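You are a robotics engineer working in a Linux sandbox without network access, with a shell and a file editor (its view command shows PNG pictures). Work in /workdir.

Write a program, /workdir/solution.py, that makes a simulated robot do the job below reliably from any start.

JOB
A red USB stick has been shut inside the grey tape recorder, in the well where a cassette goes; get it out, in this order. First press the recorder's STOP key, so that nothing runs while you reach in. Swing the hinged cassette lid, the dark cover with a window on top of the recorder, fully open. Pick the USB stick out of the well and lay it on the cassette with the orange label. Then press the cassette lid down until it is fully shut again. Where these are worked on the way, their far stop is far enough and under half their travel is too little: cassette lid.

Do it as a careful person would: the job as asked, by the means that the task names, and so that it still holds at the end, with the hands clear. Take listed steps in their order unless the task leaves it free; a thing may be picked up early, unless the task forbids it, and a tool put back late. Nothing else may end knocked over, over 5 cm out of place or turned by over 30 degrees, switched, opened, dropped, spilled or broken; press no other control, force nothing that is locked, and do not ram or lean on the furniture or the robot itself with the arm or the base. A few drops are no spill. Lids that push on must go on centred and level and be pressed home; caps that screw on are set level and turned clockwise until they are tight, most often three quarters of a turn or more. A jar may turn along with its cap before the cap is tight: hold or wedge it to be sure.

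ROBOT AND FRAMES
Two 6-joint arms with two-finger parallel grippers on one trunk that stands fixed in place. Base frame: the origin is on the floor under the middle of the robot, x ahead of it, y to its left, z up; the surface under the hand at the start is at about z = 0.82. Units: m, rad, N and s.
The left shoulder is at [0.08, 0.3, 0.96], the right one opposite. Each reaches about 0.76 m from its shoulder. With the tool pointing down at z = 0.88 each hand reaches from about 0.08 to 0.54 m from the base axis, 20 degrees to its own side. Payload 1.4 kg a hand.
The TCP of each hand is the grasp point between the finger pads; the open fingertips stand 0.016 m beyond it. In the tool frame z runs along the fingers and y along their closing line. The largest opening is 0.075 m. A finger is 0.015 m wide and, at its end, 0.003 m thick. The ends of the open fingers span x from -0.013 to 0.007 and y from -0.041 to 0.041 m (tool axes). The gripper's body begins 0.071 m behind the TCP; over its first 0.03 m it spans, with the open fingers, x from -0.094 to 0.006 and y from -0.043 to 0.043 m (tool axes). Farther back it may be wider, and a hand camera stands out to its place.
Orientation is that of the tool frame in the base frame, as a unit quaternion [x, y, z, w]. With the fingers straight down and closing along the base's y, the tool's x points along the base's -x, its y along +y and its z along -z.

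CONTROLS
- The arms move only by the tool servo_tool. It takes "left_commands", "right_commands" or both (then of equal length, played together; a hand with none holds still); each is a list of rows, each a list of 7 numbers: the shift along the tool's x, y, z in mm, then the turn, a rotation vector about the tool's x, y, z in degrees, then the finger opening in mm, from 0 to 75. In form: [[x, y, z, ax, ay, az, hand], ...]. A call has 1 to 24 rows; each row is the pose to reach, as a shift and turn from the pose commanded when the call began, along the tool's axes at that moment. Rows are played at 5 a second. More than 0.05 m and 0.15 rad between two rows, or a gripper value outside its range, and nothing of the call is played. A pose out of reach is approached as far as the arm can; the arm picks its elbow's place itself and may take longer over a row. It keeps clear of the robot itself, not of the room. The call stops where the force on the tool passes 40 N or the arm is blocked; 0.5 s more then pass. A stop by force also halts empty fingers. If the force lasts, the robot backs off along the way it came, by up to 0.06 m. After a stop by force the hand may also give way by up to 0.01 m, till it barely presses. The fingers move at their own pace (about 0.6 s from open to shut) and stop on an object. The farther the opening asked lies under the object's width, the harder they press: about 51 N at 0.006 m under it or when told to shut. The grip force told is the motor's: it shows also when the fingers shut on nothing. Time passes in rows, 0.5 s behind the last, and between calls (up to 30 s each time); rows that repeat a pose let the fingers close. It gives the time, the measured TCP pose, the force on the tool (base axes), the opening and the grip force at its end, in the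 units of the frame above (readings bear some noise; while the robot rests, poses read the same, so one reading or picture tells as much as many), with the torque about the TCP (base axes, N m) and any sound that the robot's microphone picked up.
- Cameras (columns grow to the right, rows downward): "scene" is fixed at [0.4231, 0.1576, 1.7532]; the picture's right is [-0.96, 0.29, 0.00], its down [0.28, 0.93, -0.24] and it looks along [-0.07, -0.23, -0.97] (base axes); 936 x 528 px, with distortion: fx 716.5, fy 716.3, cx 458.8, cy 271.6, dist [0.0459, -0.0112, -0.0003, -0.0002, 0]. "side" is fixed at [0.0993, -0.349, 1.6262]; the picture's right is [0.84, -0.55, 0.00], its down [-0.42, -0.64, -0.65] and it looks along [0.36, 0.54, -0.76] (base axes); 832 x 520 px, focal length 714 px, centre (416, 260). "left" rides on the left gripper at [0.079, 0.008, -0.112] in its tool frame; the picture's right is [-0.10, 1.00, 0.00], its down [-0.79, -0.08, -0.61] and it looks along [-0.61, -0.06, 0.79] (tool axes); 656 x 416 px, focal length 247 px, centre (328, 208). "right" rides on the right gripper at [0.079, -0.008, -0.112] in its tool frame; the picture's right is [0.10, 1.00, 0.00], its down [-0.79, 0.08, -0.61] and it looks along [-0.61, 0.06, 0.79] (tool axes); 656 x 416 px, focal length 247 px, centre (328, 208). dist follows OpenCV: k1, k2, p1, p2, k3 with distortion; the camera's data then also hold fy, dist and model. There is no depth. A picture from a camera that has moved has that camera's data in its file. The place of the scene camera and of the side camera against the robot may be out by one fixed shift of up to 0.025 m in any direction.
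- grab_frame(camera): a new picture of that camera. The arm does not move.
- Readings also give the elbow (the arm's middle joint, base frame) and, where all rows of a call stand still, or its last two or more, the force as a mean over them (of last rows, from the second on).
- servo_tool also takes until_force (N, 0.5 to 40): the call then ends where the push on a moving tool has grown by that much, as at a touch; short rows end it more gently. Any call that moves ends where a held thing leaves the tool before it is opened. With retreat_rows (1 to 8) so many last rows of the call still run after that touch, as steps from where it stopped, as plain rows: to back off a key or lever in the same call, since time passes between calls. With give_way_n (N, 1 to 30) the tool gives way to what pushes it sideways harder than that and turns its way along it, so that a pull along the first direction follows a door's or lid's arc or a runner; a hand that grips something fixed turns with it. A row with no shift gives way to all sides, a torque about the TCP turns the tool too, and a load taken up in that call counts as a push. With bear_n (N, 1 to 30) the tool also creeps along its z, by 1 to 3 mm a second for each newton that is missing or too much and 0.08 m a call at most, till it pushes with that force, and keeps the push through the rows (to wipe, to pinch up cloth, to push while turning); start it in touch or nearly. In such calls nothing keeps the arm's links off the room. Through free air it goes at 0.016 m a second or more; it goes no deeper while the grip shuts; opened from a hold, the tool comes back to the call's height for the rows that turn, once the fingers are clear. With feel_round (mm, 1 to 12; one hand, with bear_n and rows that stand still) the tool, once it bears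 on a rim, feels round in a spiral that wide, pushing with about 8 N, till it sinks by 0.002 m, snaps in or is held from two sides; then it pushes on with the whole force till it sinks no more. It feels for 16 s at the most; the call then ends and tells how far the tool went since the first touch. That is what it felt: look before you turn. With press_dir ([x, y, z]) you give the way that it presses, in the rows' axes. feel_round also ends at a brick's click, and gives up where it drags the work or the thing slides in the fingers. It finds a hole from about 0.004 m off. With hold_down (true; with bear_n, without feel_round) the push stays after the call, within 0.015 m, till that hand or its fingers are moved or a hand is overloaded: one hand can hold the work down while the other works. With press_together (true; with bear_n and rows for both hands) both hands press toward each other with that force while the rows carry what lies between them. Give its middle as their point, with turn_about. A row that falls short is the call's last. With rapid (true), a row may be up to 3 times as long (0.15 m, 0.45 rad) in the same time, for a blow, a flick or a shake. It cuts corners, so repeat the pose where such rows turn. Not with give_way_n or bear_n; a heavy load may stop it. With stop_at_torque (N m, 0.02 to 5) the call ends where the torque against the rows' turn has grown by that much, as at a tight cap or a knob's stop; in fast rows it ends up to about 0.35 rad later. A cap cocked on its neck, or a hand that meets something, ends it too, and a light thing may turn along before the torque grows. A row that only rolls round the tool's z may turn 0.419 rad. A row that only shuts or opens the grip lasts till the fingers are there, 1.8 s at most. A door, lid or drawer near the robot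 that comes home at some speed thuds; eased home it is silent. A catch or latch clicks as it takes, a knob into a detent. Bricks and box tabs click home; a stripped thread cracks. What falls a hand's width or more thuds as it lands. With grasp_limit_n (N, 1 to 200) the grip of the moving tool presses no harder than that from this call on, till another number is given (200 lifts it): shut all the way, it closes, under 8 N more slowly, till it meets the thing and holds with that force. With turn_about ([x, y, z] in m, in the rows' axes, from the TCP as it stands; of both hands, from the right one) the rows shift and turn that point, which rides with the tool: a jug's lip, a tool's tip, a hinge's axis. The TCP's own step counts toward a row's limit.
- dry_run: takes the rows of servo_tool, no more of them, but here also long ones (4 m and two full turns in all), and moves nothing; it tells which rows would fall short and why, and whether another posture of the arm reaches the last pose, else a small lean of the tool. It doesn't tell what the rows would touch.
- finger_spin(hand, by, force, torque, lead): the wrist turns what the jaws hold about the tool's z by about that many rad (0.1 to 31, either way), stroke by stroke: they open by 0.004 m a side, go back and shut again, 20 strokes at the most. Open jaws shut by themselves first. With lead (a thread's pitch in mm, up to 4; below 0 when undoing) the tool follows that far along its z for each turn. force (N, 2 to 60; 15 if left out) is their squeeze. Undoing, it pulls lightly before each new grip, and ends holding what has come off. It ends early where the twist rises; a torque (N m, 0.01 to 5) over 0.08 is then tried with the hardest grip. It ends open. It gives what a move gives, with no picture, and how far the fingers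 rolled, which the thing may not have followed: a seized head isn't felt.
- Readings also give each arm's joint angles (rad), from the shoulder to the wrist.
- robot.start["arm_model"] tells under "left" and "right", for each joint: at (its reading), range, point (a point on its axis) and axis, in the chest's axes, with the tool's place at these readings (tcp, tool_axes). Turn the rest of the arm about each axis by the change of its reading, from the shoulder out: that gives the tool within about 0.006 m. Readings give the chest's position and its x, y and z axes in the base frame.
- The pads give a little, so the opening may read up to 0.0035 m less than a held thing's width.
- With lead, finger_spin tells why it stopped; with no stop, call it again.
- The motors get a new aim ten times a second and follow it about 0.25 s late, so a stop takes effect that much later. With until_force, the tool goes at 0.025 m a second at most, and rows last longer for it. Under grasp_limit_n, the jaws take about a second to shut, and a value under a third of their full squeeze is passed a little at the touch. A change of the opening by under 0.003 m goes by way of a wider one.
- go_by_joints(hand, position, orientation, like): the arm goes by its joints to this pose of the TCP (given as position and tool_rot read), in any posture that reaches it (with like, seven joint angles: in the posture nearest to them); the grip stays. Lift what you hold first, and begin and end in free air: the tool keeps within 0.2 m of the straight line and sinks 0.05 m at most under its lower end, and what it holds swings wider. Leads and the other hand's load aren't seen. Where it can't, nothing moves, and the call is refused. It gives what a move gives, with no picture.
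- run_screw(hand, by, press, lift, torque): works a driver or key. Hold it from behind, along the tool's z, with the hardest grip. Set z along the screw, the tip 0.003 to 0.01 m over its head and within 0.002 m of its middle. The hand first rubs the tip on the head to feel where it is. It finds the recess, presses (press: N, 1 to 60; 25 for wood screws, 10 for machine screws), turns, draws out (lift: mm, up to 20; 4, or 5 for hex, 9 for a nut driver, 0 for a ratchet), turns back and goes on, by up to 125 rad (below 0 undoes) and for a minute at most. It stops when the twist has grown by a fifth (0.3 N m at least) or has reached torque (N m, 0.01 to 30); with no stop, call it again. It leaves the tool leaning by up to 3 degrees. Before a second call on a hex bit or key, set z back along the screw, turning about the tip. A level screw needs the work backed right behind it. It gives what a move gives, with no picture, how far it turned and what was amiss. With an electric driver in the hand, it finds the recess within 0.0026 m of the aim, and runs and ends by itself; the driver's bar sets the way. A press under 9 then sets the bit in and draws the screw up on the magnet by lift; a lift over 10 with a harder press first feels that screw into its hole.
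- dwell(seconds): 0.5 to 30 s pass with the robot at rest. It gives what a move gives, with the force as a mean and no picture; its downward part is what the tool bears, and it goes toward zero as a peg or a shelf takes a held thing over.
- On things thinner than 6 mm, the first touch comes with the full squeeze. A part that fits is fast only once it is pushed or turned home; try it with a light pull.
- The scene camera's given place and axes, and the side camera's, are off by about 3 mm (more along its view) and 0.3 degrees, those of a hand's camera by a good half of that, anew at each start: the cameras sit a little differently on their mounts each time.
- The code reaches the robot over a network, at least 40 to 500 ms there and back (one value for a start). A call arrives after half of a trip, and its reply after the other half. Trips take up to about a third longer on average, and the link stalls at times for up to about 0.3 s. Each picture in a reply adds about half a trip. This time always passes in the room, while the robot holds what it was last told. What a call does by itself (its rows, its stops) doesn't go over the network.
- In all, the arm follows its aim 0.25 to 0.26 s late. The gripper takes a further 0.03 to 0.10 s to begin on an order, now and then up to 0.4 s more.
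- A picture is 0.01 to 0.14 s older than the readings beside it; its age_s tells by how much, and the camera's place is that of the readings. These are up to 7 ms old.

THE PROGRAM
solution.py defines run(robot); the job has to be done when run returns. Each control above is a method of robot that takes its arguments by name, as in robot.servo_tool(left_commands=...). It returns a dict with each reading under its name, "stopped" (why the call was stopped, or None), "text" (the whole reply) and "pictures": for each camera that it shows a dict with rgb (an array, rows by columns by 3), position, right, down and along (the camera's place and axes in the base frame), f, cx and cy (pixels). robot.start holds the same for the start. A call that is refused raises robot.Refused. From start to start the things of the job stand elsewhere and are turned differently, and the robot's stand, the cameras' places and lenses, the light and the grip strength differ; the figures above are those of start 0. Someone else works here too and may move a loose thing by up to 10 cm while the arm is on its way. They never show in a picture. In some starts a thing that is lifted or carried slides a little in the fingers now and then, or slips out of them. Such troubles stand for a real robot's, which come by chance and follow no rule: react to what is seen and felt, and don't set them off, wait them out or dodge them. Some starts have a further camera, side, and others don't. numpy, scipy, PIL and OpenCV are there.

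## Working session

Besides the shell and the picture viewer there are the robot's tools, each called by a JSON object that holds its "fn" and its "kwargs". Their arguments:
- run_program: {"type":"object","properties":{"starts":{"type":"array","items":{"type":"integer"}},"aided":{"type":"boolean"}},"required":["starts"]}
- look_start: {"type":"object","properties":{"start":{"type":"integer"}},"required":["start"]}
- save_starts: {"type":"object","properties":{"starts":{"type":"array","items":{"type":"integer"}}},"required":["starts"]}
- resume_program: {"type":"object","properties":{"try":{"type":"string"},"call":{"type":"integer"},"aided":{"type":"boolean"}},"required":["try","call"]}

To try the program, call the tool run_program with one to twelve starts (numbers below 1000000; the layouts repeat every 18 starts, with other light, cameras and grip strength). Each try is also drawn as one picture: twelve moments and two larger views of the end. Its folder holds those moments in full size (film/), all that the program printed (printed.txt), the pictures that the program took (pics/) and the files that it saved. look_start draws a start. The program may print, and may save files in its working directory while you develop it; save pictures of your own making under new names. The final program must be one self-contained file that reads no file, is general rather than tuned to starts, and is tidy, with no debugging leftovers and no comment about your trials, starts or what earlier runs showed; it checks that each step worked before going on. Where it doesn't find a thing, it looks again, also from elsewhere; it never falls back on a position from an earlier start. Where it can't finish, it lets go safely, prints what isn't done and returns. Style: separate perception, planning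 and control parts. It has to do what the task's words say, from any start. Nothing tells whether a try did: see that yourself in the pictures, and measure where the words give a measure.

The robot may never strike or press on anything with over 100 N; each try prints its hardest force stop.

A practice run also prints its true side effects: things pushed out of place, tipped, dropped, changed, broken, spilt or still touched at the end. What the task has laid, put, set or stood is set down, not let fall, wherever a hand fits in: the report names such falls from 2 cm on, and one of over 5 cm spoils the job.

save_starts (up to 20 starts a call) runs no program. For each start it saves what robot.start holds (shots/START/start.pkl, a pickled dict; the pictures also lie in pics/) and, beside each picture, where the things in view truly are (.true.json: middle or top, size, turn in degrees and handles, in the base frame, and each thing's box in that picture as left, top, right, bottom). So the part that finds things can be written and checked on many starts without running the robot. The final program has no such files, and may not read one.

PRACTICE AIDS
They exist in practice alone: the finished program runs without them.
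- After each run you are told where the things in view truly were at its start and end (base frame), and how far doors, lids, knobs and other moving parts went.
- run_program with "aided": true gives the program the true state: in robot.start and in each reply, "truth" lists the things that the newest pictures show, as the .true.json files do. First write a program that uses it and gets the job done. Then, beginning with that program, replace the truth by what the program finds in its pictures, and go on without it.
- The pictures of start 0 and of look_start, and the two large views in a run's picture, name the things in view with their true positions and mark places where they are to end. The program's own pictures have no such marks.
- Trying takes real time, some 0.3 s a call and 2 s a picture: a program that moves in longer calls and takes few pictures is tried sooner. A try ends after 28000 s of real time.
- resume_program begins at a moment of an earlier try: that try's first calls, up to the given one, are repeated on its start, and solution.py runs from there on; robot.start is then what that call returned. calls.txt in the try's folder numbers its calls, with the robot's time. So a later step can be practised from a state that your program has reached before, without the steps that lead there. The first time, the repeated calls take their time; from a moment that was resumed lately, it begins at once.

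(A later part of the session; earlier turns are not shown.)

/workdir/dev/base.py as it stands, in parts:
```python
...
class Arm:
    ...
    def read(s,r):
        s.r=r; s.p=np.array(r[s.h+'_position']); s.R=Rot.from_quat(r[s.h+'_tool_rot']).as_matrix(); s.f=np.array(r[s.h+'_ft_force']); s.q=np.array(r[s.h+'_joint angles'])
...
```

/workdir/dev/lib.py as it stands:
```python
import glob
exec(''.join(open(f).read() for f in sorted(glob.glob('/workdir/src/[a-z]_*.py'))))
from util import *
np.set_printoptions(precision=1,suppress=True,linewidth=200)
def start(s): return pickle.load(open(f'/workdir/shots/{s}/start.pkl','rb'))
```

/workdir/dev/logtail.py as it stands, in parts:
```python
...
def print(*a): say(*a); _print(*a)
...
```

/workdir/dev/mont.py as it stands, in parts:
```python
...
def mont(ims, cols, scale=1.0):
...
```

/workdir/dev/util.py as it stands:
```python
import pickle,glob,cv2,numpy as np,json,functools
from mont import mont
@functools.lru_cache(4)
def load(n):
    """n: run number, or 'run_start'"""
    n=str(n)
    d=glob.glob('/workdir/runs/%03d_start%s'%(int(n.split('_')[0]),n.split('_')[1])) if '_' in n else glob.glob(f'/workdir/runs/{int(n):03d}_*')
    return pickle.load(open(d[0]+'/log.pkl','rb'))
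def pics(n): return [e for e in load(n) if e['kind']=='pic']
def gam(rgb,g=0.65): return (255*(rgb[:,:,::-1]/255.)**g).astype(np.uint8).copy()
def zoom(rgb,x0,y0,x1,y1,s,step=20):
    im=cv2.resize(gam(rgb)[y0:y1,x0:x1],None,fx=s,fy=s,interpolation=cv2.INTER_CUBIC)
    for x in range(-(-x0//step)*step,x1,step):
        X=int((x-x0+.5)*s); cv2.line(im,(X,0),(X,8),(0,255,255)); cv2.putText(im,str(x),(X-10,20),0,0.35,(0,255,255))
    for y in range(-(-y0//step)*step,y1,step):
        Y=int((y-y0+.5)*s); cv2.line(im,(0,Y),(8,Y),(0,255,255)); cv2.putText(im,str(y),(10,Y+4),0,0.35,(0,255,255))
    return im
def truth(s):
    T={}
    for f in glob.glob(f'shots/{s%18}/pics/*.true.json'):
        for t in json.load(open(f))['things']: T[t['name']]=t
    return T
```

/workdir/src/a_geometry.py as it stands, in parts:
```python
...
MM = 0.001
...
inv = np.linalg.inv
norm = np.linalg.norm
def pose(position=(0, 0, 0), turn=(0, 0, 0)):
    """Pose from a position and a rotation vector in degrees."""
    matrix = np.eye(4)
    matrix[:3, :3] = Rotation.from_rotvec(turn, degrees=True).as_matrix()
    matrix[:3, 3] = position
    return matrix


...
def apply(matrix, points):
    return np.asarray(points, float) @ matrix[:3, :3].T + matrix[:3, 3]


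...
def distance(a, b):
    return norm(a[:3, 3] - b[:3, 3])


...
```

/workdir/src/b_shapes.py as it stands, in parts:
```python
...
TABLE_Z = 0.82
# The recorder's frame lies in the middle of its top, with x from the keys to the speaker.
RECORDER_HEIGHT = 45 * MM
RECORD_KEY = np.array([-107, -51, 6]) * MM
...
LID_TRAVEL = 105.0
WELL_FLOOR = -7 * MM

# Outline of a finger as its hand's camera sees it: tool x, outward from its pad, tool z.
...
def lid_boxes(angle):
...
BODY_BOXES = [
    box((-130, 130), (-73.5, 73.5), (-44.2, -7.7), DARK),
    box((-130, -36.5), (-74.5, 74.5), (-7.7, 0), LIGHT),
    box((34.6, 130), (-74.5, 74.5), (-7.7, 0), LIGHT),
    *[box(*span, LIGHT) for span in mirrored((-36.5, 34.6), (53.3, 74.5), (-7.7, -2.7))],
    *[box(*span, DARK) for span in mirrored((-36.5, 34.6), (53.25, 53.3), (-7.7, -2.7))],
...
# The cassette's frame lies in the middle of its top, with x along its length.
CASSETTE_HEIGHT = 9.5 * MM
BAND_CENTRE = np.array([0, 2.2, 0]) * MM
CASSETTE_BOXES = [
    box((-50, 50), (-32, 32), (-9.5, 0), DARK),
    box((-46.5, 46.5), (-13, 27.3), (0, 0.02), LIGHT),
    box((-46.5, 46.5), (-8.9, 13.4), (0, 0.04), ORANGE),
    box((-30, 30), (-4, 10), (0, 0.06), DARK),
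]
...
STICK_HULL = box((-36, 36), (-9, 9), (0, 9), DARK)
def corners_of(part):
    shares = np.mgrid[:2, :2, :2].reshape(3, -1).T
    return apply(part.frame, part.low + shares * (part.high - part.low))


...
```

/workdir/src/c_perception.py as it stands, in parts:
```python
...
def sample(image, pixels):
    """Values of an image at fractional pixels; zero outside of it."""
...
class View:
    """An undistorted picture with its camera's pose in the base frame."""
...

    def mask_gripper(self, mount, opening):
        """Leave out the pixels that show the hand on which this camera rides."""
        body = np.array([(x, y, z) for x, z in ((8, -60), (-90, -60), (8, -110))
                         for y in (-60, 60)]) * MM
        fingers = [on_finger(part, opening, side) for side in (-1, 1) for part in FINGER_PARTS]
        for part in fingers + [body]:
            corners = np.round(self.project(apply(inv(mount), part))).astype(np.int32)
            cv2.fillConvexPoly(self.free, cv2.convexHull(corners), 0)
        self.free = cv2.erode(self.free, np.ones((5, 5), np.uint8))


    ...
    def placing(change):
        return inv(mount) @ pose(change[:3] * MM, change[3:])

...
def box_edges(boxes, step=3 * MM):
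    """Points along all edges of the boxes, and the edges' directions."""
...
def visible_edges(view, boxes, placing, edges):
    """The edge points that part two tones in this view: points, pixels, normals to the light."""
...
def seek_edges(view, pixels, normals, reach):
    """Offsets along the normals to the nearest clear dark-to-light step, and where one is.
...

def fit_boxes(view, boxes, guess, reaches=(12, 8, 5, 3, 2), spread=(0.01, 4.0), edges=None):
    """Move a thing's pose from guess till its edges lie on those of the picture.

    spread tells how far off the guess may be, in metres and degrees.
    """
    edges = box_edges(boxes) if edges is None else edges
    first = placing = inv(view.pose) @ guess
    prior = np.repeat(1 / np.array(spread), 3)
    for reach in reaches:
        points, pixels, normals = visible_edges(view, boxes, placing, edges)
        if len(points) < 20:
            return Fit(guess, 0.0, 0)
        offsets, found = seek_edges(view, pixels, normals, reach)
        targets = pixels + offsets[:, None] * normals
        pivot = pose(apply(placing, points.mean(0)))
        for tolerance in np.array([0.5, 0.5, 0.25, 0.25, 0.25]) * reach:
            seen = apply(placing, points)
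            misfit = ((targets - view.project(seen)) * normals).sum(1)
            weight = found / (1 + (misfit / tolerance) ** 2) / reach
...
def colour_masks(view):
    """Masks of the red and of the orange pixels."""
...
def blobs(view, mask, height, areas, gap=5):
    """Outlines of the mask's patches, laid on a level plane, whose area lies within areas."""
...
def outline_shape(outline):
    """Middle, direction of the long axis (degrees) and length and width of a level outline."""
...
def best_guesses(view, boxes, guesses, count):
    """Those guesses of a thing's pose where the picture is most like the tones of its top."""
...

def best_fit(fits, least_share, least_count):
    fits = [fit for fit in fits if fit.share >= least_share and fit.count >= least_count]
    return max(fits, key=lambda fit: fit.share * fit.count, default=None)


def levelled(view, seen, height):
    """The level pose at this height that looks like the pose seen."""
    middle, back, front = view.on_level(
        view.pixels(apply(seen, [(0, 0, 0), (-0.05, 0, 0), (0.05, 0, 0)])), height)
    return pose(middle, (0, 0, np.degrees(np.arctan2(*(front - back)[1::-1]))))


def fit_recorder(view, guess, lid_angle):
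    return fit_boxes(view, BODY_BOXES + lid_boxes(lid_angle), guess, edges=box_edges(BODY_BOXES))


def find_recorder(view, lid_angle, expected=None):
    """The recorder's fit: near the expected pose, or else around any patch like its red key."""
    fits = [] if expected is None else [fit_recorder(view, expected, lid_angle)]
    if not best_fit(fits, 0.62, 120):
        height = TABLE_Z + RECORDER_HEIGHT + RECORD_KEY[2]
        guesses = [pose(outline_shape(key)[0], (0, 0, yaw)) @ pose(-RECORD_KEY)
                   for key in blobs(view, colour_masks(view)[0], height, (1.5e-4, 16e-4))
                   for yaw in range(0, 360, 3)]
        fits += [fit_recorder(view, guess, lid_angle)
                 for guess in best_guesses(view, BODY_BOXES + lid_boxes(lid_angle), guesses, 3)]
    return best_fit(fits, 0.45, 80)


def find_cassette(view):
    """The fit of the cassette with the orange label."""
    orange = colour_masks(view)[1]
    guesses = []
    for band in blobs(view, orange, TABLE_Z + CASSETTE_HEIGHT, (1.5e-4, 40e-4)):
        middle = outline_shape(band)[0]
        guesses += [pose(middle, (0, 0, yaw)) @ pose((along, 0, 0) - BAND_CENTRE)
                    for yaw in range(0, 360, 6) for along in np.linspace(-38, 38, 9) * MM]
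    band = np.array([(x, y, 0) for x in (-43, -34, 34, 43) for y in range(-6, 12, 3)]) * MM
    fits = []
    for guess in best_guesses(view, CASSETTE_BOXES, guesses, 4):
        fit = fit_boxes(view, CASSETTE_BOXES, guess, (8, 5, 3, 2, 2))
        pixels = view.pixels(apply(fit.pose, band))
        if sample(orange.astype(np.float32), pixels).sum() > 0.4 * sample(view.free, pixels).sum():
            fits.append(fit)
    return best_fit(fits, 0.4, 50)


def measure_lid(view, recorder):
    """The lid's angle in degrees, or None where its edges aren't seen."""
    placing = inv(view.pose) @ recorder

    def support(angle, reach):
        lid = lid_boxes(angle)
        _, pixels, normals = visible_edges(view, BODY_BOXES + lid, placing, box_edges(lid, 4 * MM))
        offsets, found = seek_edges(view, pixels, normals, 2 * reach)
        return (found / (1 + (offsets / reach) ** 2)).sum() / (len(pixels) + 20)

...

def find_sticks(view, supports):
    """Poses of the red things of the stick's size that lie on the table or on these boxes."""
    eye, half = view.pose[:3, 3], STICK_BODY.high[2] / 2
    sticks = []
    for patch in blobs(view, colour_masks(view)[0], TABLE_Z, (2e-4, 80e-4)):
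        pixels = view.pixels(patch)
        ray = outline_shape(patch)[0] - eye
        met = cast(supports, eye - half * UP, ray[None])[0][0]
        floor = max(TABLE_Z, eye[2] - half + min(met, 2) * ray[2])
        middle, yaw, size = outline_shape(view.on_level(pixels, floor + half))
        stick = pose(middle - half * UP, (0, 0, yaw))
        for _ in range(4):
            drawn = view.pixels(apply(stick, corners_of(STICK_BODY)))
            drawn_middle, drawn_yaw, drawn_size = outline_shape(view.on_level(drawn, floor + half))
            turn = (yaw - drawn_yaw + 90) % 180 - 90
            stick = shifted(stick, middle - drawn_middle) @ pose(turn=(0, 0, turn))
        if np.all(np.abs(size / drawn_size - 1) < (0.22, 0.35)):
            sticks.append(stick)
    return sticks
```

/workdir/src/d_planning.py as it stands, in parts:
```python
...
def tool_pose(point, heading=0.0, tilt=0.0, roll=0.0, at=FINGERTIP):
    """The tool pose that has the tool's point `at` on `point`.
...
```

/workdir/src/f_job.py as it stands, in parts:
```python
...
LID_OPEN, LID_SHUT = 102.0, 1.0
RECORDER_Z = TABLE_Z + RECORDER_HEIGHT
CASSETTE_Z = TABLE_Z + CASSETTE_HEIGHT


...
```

```bash
cd /workdir && python3 - <<'E'
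p='src/c_perception.py'; s=open(p).read()
s=s.replace('''def fit_boxes(view, boxes, guess, reaches=(12, 8, 5, 3, 2), spread=(0.01, 4.0), edges=None):
    """Move a thing's pose from guess till its edges lie on those of the picture.

    spread tells how far off the guess may be, in metres and degrees.
    """
    edges = box_edges(boxes) if edges is None else edges
    first = placing = inv(view.pose) @ guess
    prior = np.repeat(1 / np.array(spread), 3)
    for reach in reaches:
        points, pixels, normals = visible_edges(view, boxes, placing, edges)
''','''def fit_boxes(view, boxes, guess, slack, hiding=()):
    """Move a thing's pose from a guess, off by up to slack, till its edges lie on the picture's.

    The boxes in hiding only cover the others.
    """
    edges = box_edges(boxes)
    first = placing = inv(view.pose) @ guess
    prior = np.repeat([1 / slack, 1 / 4.0], 3)
    widest = np.clip(view.focal[0] * slack / norm(placing[:3, 3]), 4, 40)
    for reach in np.geomspace(widest, 2.01, 5 + int(widest / 7)).astype(int):
        points, pixels, normals = visible_edges(view, [*boxes, *hiding], placing, edges)
''')
s=s.replace('''    def mask_gripper(self, mount, opening):
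        """Leave out the pixels that show the hand on which this camera rides."""
''','''    def mask_gripper(self, mount, opening, held=None):
        """Leave out the pixels that show this camera's hand and the stick that it holds."""
''').replace('''        for part in fingers + [body]:
''','''        stick = [] if held is None else [apply(held, corners_of(STICK_HULL))]
        for part in [body] + fingers + stick:
''')
a=s.index('def best_fit('); b=s.index('def levelled')
s=s[:a]+'''def best_fit(fits, least_share, least_count):
    """The best of these fits, or None; takes no more of them once one is beyond doubt."""
    fair = []
    for fit in fits:
        if fit.share >= least_share and fit.count >= least_count:
            fair.append(fit)
        if fit.share > 0.68 and fit.count > 2 * least_count:
            break
    return max(fair, key=lambda fit: fit.share * fit.count, default=None)


'''+s[b:]
a=s.index('def fit_recorder('); b=s.index('def find_sticks')
s=s[:a]+'''def find_recorder(view, lid_angle, expected=None):
    """The recorder's fit: near the expected pose, or else around any patch like its red key."""
    lid = lid_boxes(lid_angle)

    def guesses():
        if expected is not None:
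            yield expected, 8 * MM
            for aside in (0, -13 * MM, 13 * MM):
                yield expected @ pose((0, aside, 0)), 25 * MM
        keys = blobs(view, colour_masks(view)[0], RECORDER_Z + RECORD_KEY[2], (1.5e-4, 16e-4))
        around_keys = [pose(outline_shape(key)[0], (0, 0, yaw)) @ pose(-RECORD_KEY)
                       for key in keys for yaw in range(0, 360, 3)]
        yield from itertools.product(best_guesses(view, BODY_BOXES + lid, around_keys, 3),
                                     (12 * MM, 25 * MM))

    return best_fit((fit_boxes(view, BODY_BOXES, *guess, lid) for guess in guesses()), 0.5, 80)


def find_cassette(view, expected=None):
    """The orange cassette's fit: near the expected pose, or else around any orange patch."""
    orange = colour_masks(view)[1]
    band = np.array([(x, y, 0) for x in (-43, -34, 34, 43) for y in range(-6, 12, 3)]) * MM

    def guesses():
        if expected is not None:
            yield from itertools.product([expected], (6 * MM, 16 * MM))
        middles = [outline_shape(patch)[0] for patch in blobs(view, orange, CASSETTE_Z, (1e-4, 40e-4))]
        around_patches = [pose(middle, (0, 0, yaw)) @ pose((along, 0, 0) - BAND_CENTRE)
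                          for middle in middles for yaw in range(0, 360, 6)
                          for along in np.linspace(-38, 38, 9) * MM]
        yield from itertools.product(best_guesses(view, CASSETTE_BOXES, around_patches, 4),
                                     (6 * MM, 12 * MM))

    def is_orange(fit):
        pixels = view.pixels(apply(fit.pose, band))
        return sample(orange.astype(np.float32), pixels).sum() > 0.2 * sample(view.free, pixels).sum()

    fits = (fit_boxes(view, CASSETTE_BOXES, *guess) for guess in guesses())
    return best_fit(filter(is_orange, fits), 0.45, 80)


def measure_lid(sightings):
    """The lid's angle in degrees from pairs of a view and the recorder's pose in it, or None."""
    def support(angle, reach):
        lid = lid_boxes(angle)
        edges = box_edges(lid, 4 * MM)
        hits = []
        for view, recorder in sightings:
            _, pixels, normals = visible_edges(view, BODY_BOXES + lid, inv(view.pose) @ recorder, edges)
            offsets, found = seek_edges(view, pixels, normals, 2 * reach)
            hits += list(found / (1 + (offsets / reach) ** 2))
        return sum(hits) / (len(hits) + 20)

    rough = max(np.arange(0, LID_TRAVEL + 1, 2.5), key=lambda angle: support(angle, 2))
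    angles = np.unique(np.clip(rough + np.arange(-3, 3.1, 0.5), 0, LID_TRAVEL))
    shares = [support(angle, 1) for angle in angles]
    return float(angles[np.argmax(shares)]) if max(shares) > 0.25 else None


'''+s[b:]
open(p,'w').write(s)
p='src/b_shapes.py'; s=open(p).read()
s=s.replace('RECORDER_HEIGHT = 45 * MM','RECORDER_Z = TABLE_Z + 45 * MM').replace('CASSETTE_HEIGHT = 9.5 * MM','CASSETTE_Z = TABLE_Z + 9.5 * MM').replace('WELL_FLOOR = -7 * MM\n','')
open(p,'w').write(s)
p='src/f_job.py'; s=open(p).read()
s=s.replace('RECORDER_Z = TABLE_Z + RECORDER_HEIGHT\nCASSETTE_Z = TABLE_Z + CASSETTE_HEIGHT\n','')
open(p,'w').write(s)
E
cd dev; cat > t26.py <<'E'
from lib import *
import sys,time
for run in sys.argv[1:]:
    P=pics(run); mount=[e['mount'] for e in P if e['cam']=='left'][-1]; cnt={}
    for n,e in enumerate(P):
        T=e['truth']; v=View(e['c'])
        held=None
        if e['cam']=='left':
            v.pose=e['pose']@mount
            if .01<e['opening']<.025: held=inv(tool_pose((0,0,0),0,28))@pose((-.007,0,-.002))
            v.mask_gripper(mount,e['opening'],held)
        if 'cassette lid' in T and 'tape recorder' in T and (e['cam']!='left' or e['opening']>.07 or .03<e['opening']<.035):
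            ang=T['cassette lid']['now']; k=(e['cam'],round(ang/40),round(e.get('opening',0)*50)); cnt[k]=cnt.get(k,0)+1
            if cnt[k]<3 and ang>100:
                t=T['tape recorder']; R=pose((*t['centre'][:2],.865),(0,0,t['yaw']+90))
                f=find_recorder(v,ang,R); print(run,n,'LID',k,ang,f and ('%.2f'%f.share,measure_lid([(v,f.pose)])))
        if 'orange cassette' in T and e['cam']=='left':
            t=T['orange cassette']; C=pose((*t['centre'][:2],.8295),(0,0,t['yaw']))
            if distance(C,e['pose'])<.1 and cnt.get('c',0)<3:
                cnt['c']=cnt.get('c',0)+1; t0=time.time()
                print(run,n,'CAS',[f and ('%.2f %d %s'%(f.share,f.count,(f.pose-C)[:3,3]*1000)) for f in (find_cassette(v,C),find_cassette(v))],'%.1fs'%(time.time()-t0))
E
export OMP_NUM_THREADS=1 OPENBLAS_NUM_THREADS=1
(python3 t26.py 6_19 6_20 6_21 6_22 6_23 6_24 >o1.txt & python3 t26.py 6_25 6_29 6_31 6_34 6_35 > o2.txt; wait); cat o1.txt o2.txt | grep LID | sort -s -k4,6 | awk '{k=$4$5$6; if(k!=p) printf "\n%s ",k; p=k; printf "%s:%s=%s%s ",$1,$2,$8,$9}'; echo; cat o1.txt o2.txt | grep CAS
```

```text
('left',3,2) 6_19:13=('0.74',104.0) 6_20:14=('0.79',105.0) 6_20:17=None 6_21:10=('0.80',104.5) 6_21:13=None 6_22:9=('0.72',87.0) 6_23:13=('0.71',96.0) 6_23:15=('0.64',105.0) 6_24:9=('0.63',None) 6_25:10=('0.81',104.5) 6_29:15=('0.79',105.0) 6_29:17=('0.83',None) 6_35:9=('0.78',103.5) 
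('left',3,4) 6_19:7=('0.84',94.5) 6_19:9=('0.84',104.5) 6_20:8=('0.82',93.5) 6_20:10=('0.85',104.5) 6_21:8=('0.85',105.0) 6_21:9=('0.84',105.0) 6_22:7=('0.85',104.5) 6_22:8=('0.85',104.5) 6_23:7=('0.82',94.0) 6_23:9=('0.83',105.0) 6_24:7=('0.79',105.0) 6_24:8=('0.79',105.0) 6_25:8=('0.86',105.0) 6_25:9=('0.87',105.0) 6_29:7=('0.82',94.0) 6_29:9=('0.85',104.5) 6_31:7=('0.88',105.0) 6_31:9=('0.89',105.0) 6_34:7=('0.80',93.0) 6_34:9=('0.81',104.0) 6_35:7=('0.85',104.5) 6_35:8=('0.84',105.0) 
('scene',3,0) 6_19:15=('0.76',105.0) 6_19:17=('0.97',105.0) 6_22:11=('0.79',105.0) 6_22:14=('0.84',105.0) 6_24:12=('0.91',104.5) 6_24:16=('0.87',104.5) 6_25:12=None 6_25:14=None 
('side',3,0) 6_19:16=('0.86',105.0) 6_19:20=('0.86',105.0) 6_22:12=('0.57',105.0) 6_22:15=('0.68',105.0) 6_24:13=('0.86',104.5) 6_24:17=('0.87',104.5) 6_25:15=('0.76',82.0) 6_25:18=('0.76',82.0) 
6_19 14 CAS [None, None] 0.5s
6_19 18 CAS [None, None] 0.5s
6_19 22 CAS [None, None] 0.0s
6_20 15 CAS ['0.75 234 [  9.8 -26.6   0.6]', '0.75 234 [  9.8 -26.6   0.6]'] 0.2s
6_20 16 CAS ['0.72 257 [ -2.8 -10.    1.4]', '0.72 257 [ -2.7 -10.    1.3]'] 0.1s
6_20 17 CAS ['0.69 369 [ -1.7 -10.8   1.2]', '0.69 369 [ -1.7 -10.9   1.2]'] 0.2s
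6_21 11 CAS ['0.70 277 [0.3 3.1 5.8]', '0.71 278 [0.2 3.1 5.8]'] 0.1s
6_21 12 CAS ['0.69 229 [-0.3  1.1  1.3]', '0.77 245 [ 2.  -2.6  0.3]'] 0.2s
6_21 13 CAS ['0.69 365 [-1.2  0.3  1.2]', '0.73 389 [ 0.6 -3.   0.7]'] 0.2s
6_22 10 CAS ['0.72 224 [ -1.1 -15.5   6. ]', '0.72 224 [ -1.1 -15.5   6. ]'] 0.2s
6_22 13 CAS ['0.68 163 [ -3.9 -16.7   6.4]', '0.68 163 [ -3.9 -16.7   6.4]'] 0.2s
6_22 16 CAS ['0.64 158 [ -4.9 -16.4   7. ]', '0.64 158 [ -4.9 -16.4   7. ]'] 0.4s
6_23 17 CAS ['0.71 227 [5.5 2.9 2.5]', '0.71 227 [5.5 2.9 2.5]'] 0.2s
6_23 18 CAS ['0.62 290 [ 4.   6.5 -0.3]', '0.62 290 [ 4.   6.5 -0.3]'] 0.8s
6_24 10 CAS ['0.63 211 [ -6.6 -21.6   5.1]', '0.63 211 [ -6.6 -21.6   5.1]'] 0.6s
6_24 11 CAS ['0.73 242 [ -6.9 -18.8   1.8]', '0.73 242 [ -6.9 -18.8   1.8]'] 0.2s
6_24 14 CAS ['0.69 173 [ -5.6 -15.    2.1]', '0.69 173 [ -5.6 -15.    2.1]'] 0.3s
6_25 11 CAS [None, None] 0.5s
6_25 13 CAS [None, None] 0.5s
6_25 16 CAS [None, None] 0.0s
6_29 16 CAS ['0.70 208 [ -0.2 -20.8   1.5]', '0.70 208 [ -0.2 -20.8   1.5]'] 0.2s
6_29 17 CAS ['0.69 353 [ -3.6 -12.1   0.7]', '0.69 355 [-5.9 -9.2  1.3]'] 0.2s
6_35 10 CAS ['0.74 336 [6.1 0.4 0.4]', '0.74 336 [6.2 0.4 0.3]'] 0.2s
6_35 11 CAS ['0.71 330 [ 7.7  2.2 -3.3]', '0.71 330 [ 7.5  2.3 -3.2]'] 0.2s
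6_35 12 CAS ['0.58 302 [ 4.7 -2.5 -1.9]', '0.58 302 [ 4.7 -2.5 -1.9]'] 0.7s
```

```bash
cd /workdir/dev; cat > t27.py <<'E'
from lib import *
import sys
ims=[]
for a in sys.argv[1:]:
    run,n=a.split(':'); P=pics(run); mount=[e['mount'] for e in P if e['cam']=='left'][-1]; e=P[int(n)]
    T=e['truth']; v=View(e['c'])
    if e['cam']=='left': v.pose=e['pose']@mount; v.mask_gripper(mount,e['opening'])
    ang=T['cassette lid']['now']; t=T['tape recorder']; R=pose((*t['centre'][:2],.865),(0,0,t['yaw']+90))
    f=find_recorder(v,ang,R); pl=inv(v.pose)@f.pose
    for reach in(2,1):
        o=[]
        for an in np.arange(80,106,2.5):
            lid=lid_boxes(an); _,px,nr=visible_edges(v,BODY_BOXES+lid,pl,box_edges(lid,4*MM)); off,fo=seek_edges(v,px,nr,2*reach); o.append('%.2f'%((fo/(1+(off/reach)**2)).sum()/(len(px)+20)))
        print(a,reach,*o)
    c=v.pixels(apply(f.pose,[(0.04,0,0.04)]))[0]; x0,y0=int(max(0,c[0]-110)),int(max(0,c[1]-90)); s=3
    im=cv2.resize(gam(v.rgb)[y0:y0+180,x0:x0+220],None,fx=s,fy=s,interpolation=cv2.INTER_CUBIC)
    for p,o,k in zip(px,off,fo): cv2.circle(im,tuple(np.round((p-(x0,y0))*s+1).astype(int).tolist()),1,(0,255,0) if k and abs(o)<1 else (0,0,255),-1)
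    ims.append(im[::-1,::-1] if e['cam']=='left' else im)
cv2.imwrite('m1.png',mont(ims,3,0.85))
E
python3 t27.py 6_19:7 6_19:9 6_34:7 6_25:15 6_22:9 6_19:17
python3 - <<'E'
from lib import *
for r,n in(('6_19',14),('6_25',11),('6_24',11),('6_22',10)):
    v=View(pics(r)[n]['c']); o=colour_masks(v)[1]
    c=v.colour[60:140,280:380].reshape(-1,3); l=np.log(c+4); w=l[:,0]-l[:,1]; y=l[:,1]-l[:,2]
    k=(y>0.4)&(w>0.15)&(c[:,0]>80); print(r,o[60:140,280:380].sum(),k.sum(),np.median(c[k],0),np.percentile(w[k],[10,50,90])*100,np.percentile(y[k],[10,50,90])*100)
E
```

```text
6_19:7 2 0.38 0.43 0.50 0.52 0.54 0.56 0.58 0.59 0.57 0.54 0.55
6_19:7 1 0.22 0.27 0.33 0.31 0.31 0.34 0.39 0.37 0.35 0.37 0.42
6_19:9 2 0.47 0.43 0.44 0.48 0.57 0.62 0.63 0.63 0.62 0.64 0.67
6_19:9 1 0.31 0.24 0.22 0.28 0.36 0.44 0.45 0.44 0.44 0.48 0.52
6_34:7 2 0.50 0.53 0.50 0.49 0.56 0.59 0.59 0.58 0.55 0.56 0.57
6_34:7 1 0.32 0.41 0.31 0.27 0.36 0.42 0.41 0.38 0.37 0.40 0.44
6_25:15 2 0.26 0.21 0.07 0.07 0.09 0.14 0.20 0.15 0.13 0.10 0.13
6_25:15 1 0.14 0.13 0.04 0.04 0.05 0.07 0.15 0.08 0.08 0.05 0.10
6_22:9 2 0.25 0.30 0.35 0.40 0.41 0.39 0.32 0.32 0.35 0.37 0.33
6_22:9 1 0.14 0.18 0.25 0.29 0.26 0.20 0.14 0.17 0.21 0.23 0.15
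6_19:17 2 0.22 0.39 0.41 0.46 0.48 0.53 0.60 0.63 0.60 0.69 0.78
6_19:17 1 0.10 0.29 0.30 0.33 0.39 0.40 0.48 0.60 0.51 0.55 0.66
6_19 792 962 [165.8 102.   43.7] [37.1 52.9 60.6] [ 44.4  73.4 107. ]
6_25 643 736 [108.2  63.3  30. ] [37.4 52.6 60.3] [44.5 68.4 98.4]
6_24 1298 1360 [151.   81.9  33.8] [44.4 57.8 64.9] [ 46.9  80.7 136.8]
6_22 489 598 [118.4  73.4  37.4] [38.2 50.9 62.1] [ 46.7  67.7 106.3]
```

View /workdir/dev/m1.png

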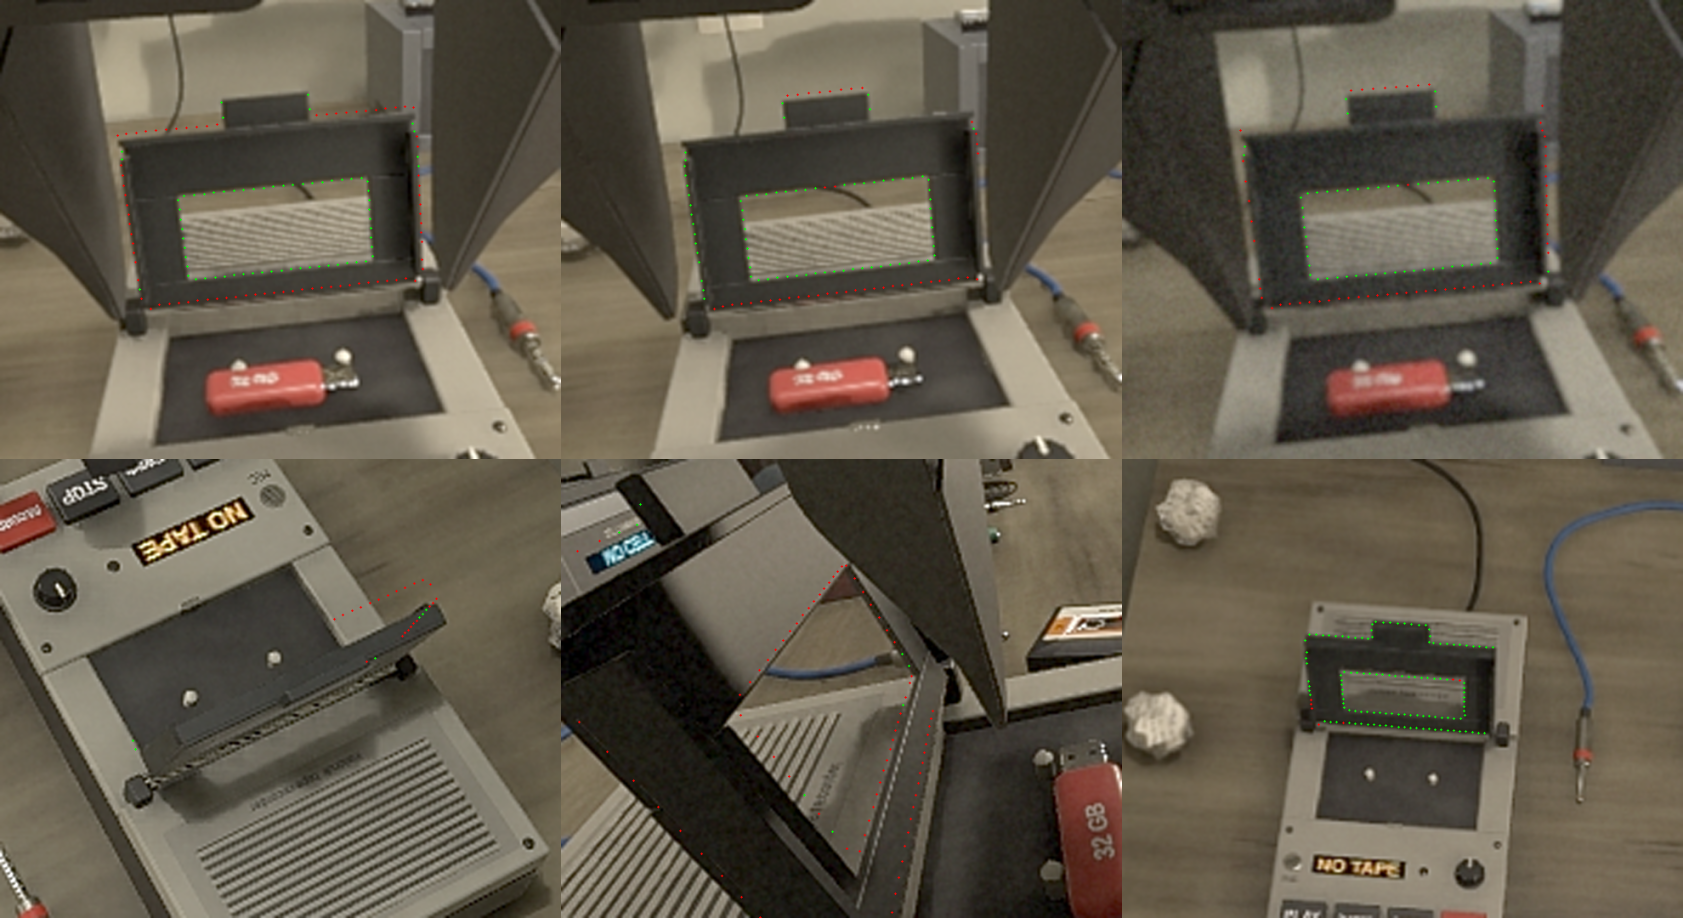

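```bash
cd /workdir/dev; cat > t28.py <<'E'
from lib import *
import lib,sys
ims=[]; F=[]
ob=lib.fit_boxes
def fb(*a): f=ob(*a); F.append(f); return f
lib.fit_boxes=fb
for a in sys.argv[1:]:
    run,n=a.split(':'); P=pics(run); mount=[e['mount'] for e in P if e['cam']=='left'][-1]; e=P[int(n)]
    T=e['truth']; v=View(e['c']); held=None
    if .01<e['opening']<.025: held=inv(tool_pose((0,0,0),0,28))@pose((-.007,0,-.002))
    v.pose=e['pose']@mount; v.mask_gripper(mount,e['opening'],held)
    t=T['orange cassette']; C=pose((*t['centre'][:2],.8295),(0,0,t['yaw'])); F.clear()
    r=find_cassette(v,C); print(a,bool(r),['%.2f/%d'%(f.share,f.count) for f in F])
    f=r or max(F,key=lambda f:f.share*f.count)
    _,px,nr=visible_edges(v,CASSETTE_BOXES,inv(v.pose)@f.pose,box_edges(CASSETTE_BOXES)); off,fo=seek_edges(v,px,nr,2)
    c=v.pixels(apply(f.pose,[(0,0,0)]))[0]; x0,y0=int(max(0,c[0]-100)),int(max(0,c[1]-110)); s=4
    im=cv2.resize(gam(v.rgb)[y0:y0+180,x0:x0+200],None,fx=s,fy=s,interpolation=cv2.INTER_CUBIC)
    for p,o,k in zip(px,off,fo): cv2.circle(im,tuple(np.round((p-(x0,y0))*s+1.5).astype(int).tolist()),2,(0,255,0) if k and abs(o)<1 else (0,0,255),-1)
    ims.append(im[::-1,::-1])
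cv2.imwrite('m1.png',mont(ims,3,0.7))
E
python3 t28.py 6_19:14 6_25:11 6_21:13 6_35:12 6_22:10 6_29:17
```

```text
6_19:14 False ['0.28/112', '0.44/165', '0.51/175', '0.73/233', '0.63/217', '0.69/231', '0.26/84', '0.75/236', '0.29/112', '0.49/174']
6_25:11 False ['0.38/145', '0.69/254', '0.26/81', '0.26/79', '0.27/90', '0.28/93', '0.18/48', '0.20/52', '0.22/56', '0.21/51']
6_21:13 True ['0.69/365']
6_35:12 True ['0.57/301', '0.57/301', '0.30/149', '0.23/122', '0.58/302', '0.58/302', '0.16/73', '0.20/93', '0.26/124', '0.29/146']
6_22:10 True ['0.32/127', '0.37/145', '0.72/224']
6_29:17 True ['0.34/176', '0.69/353']
```

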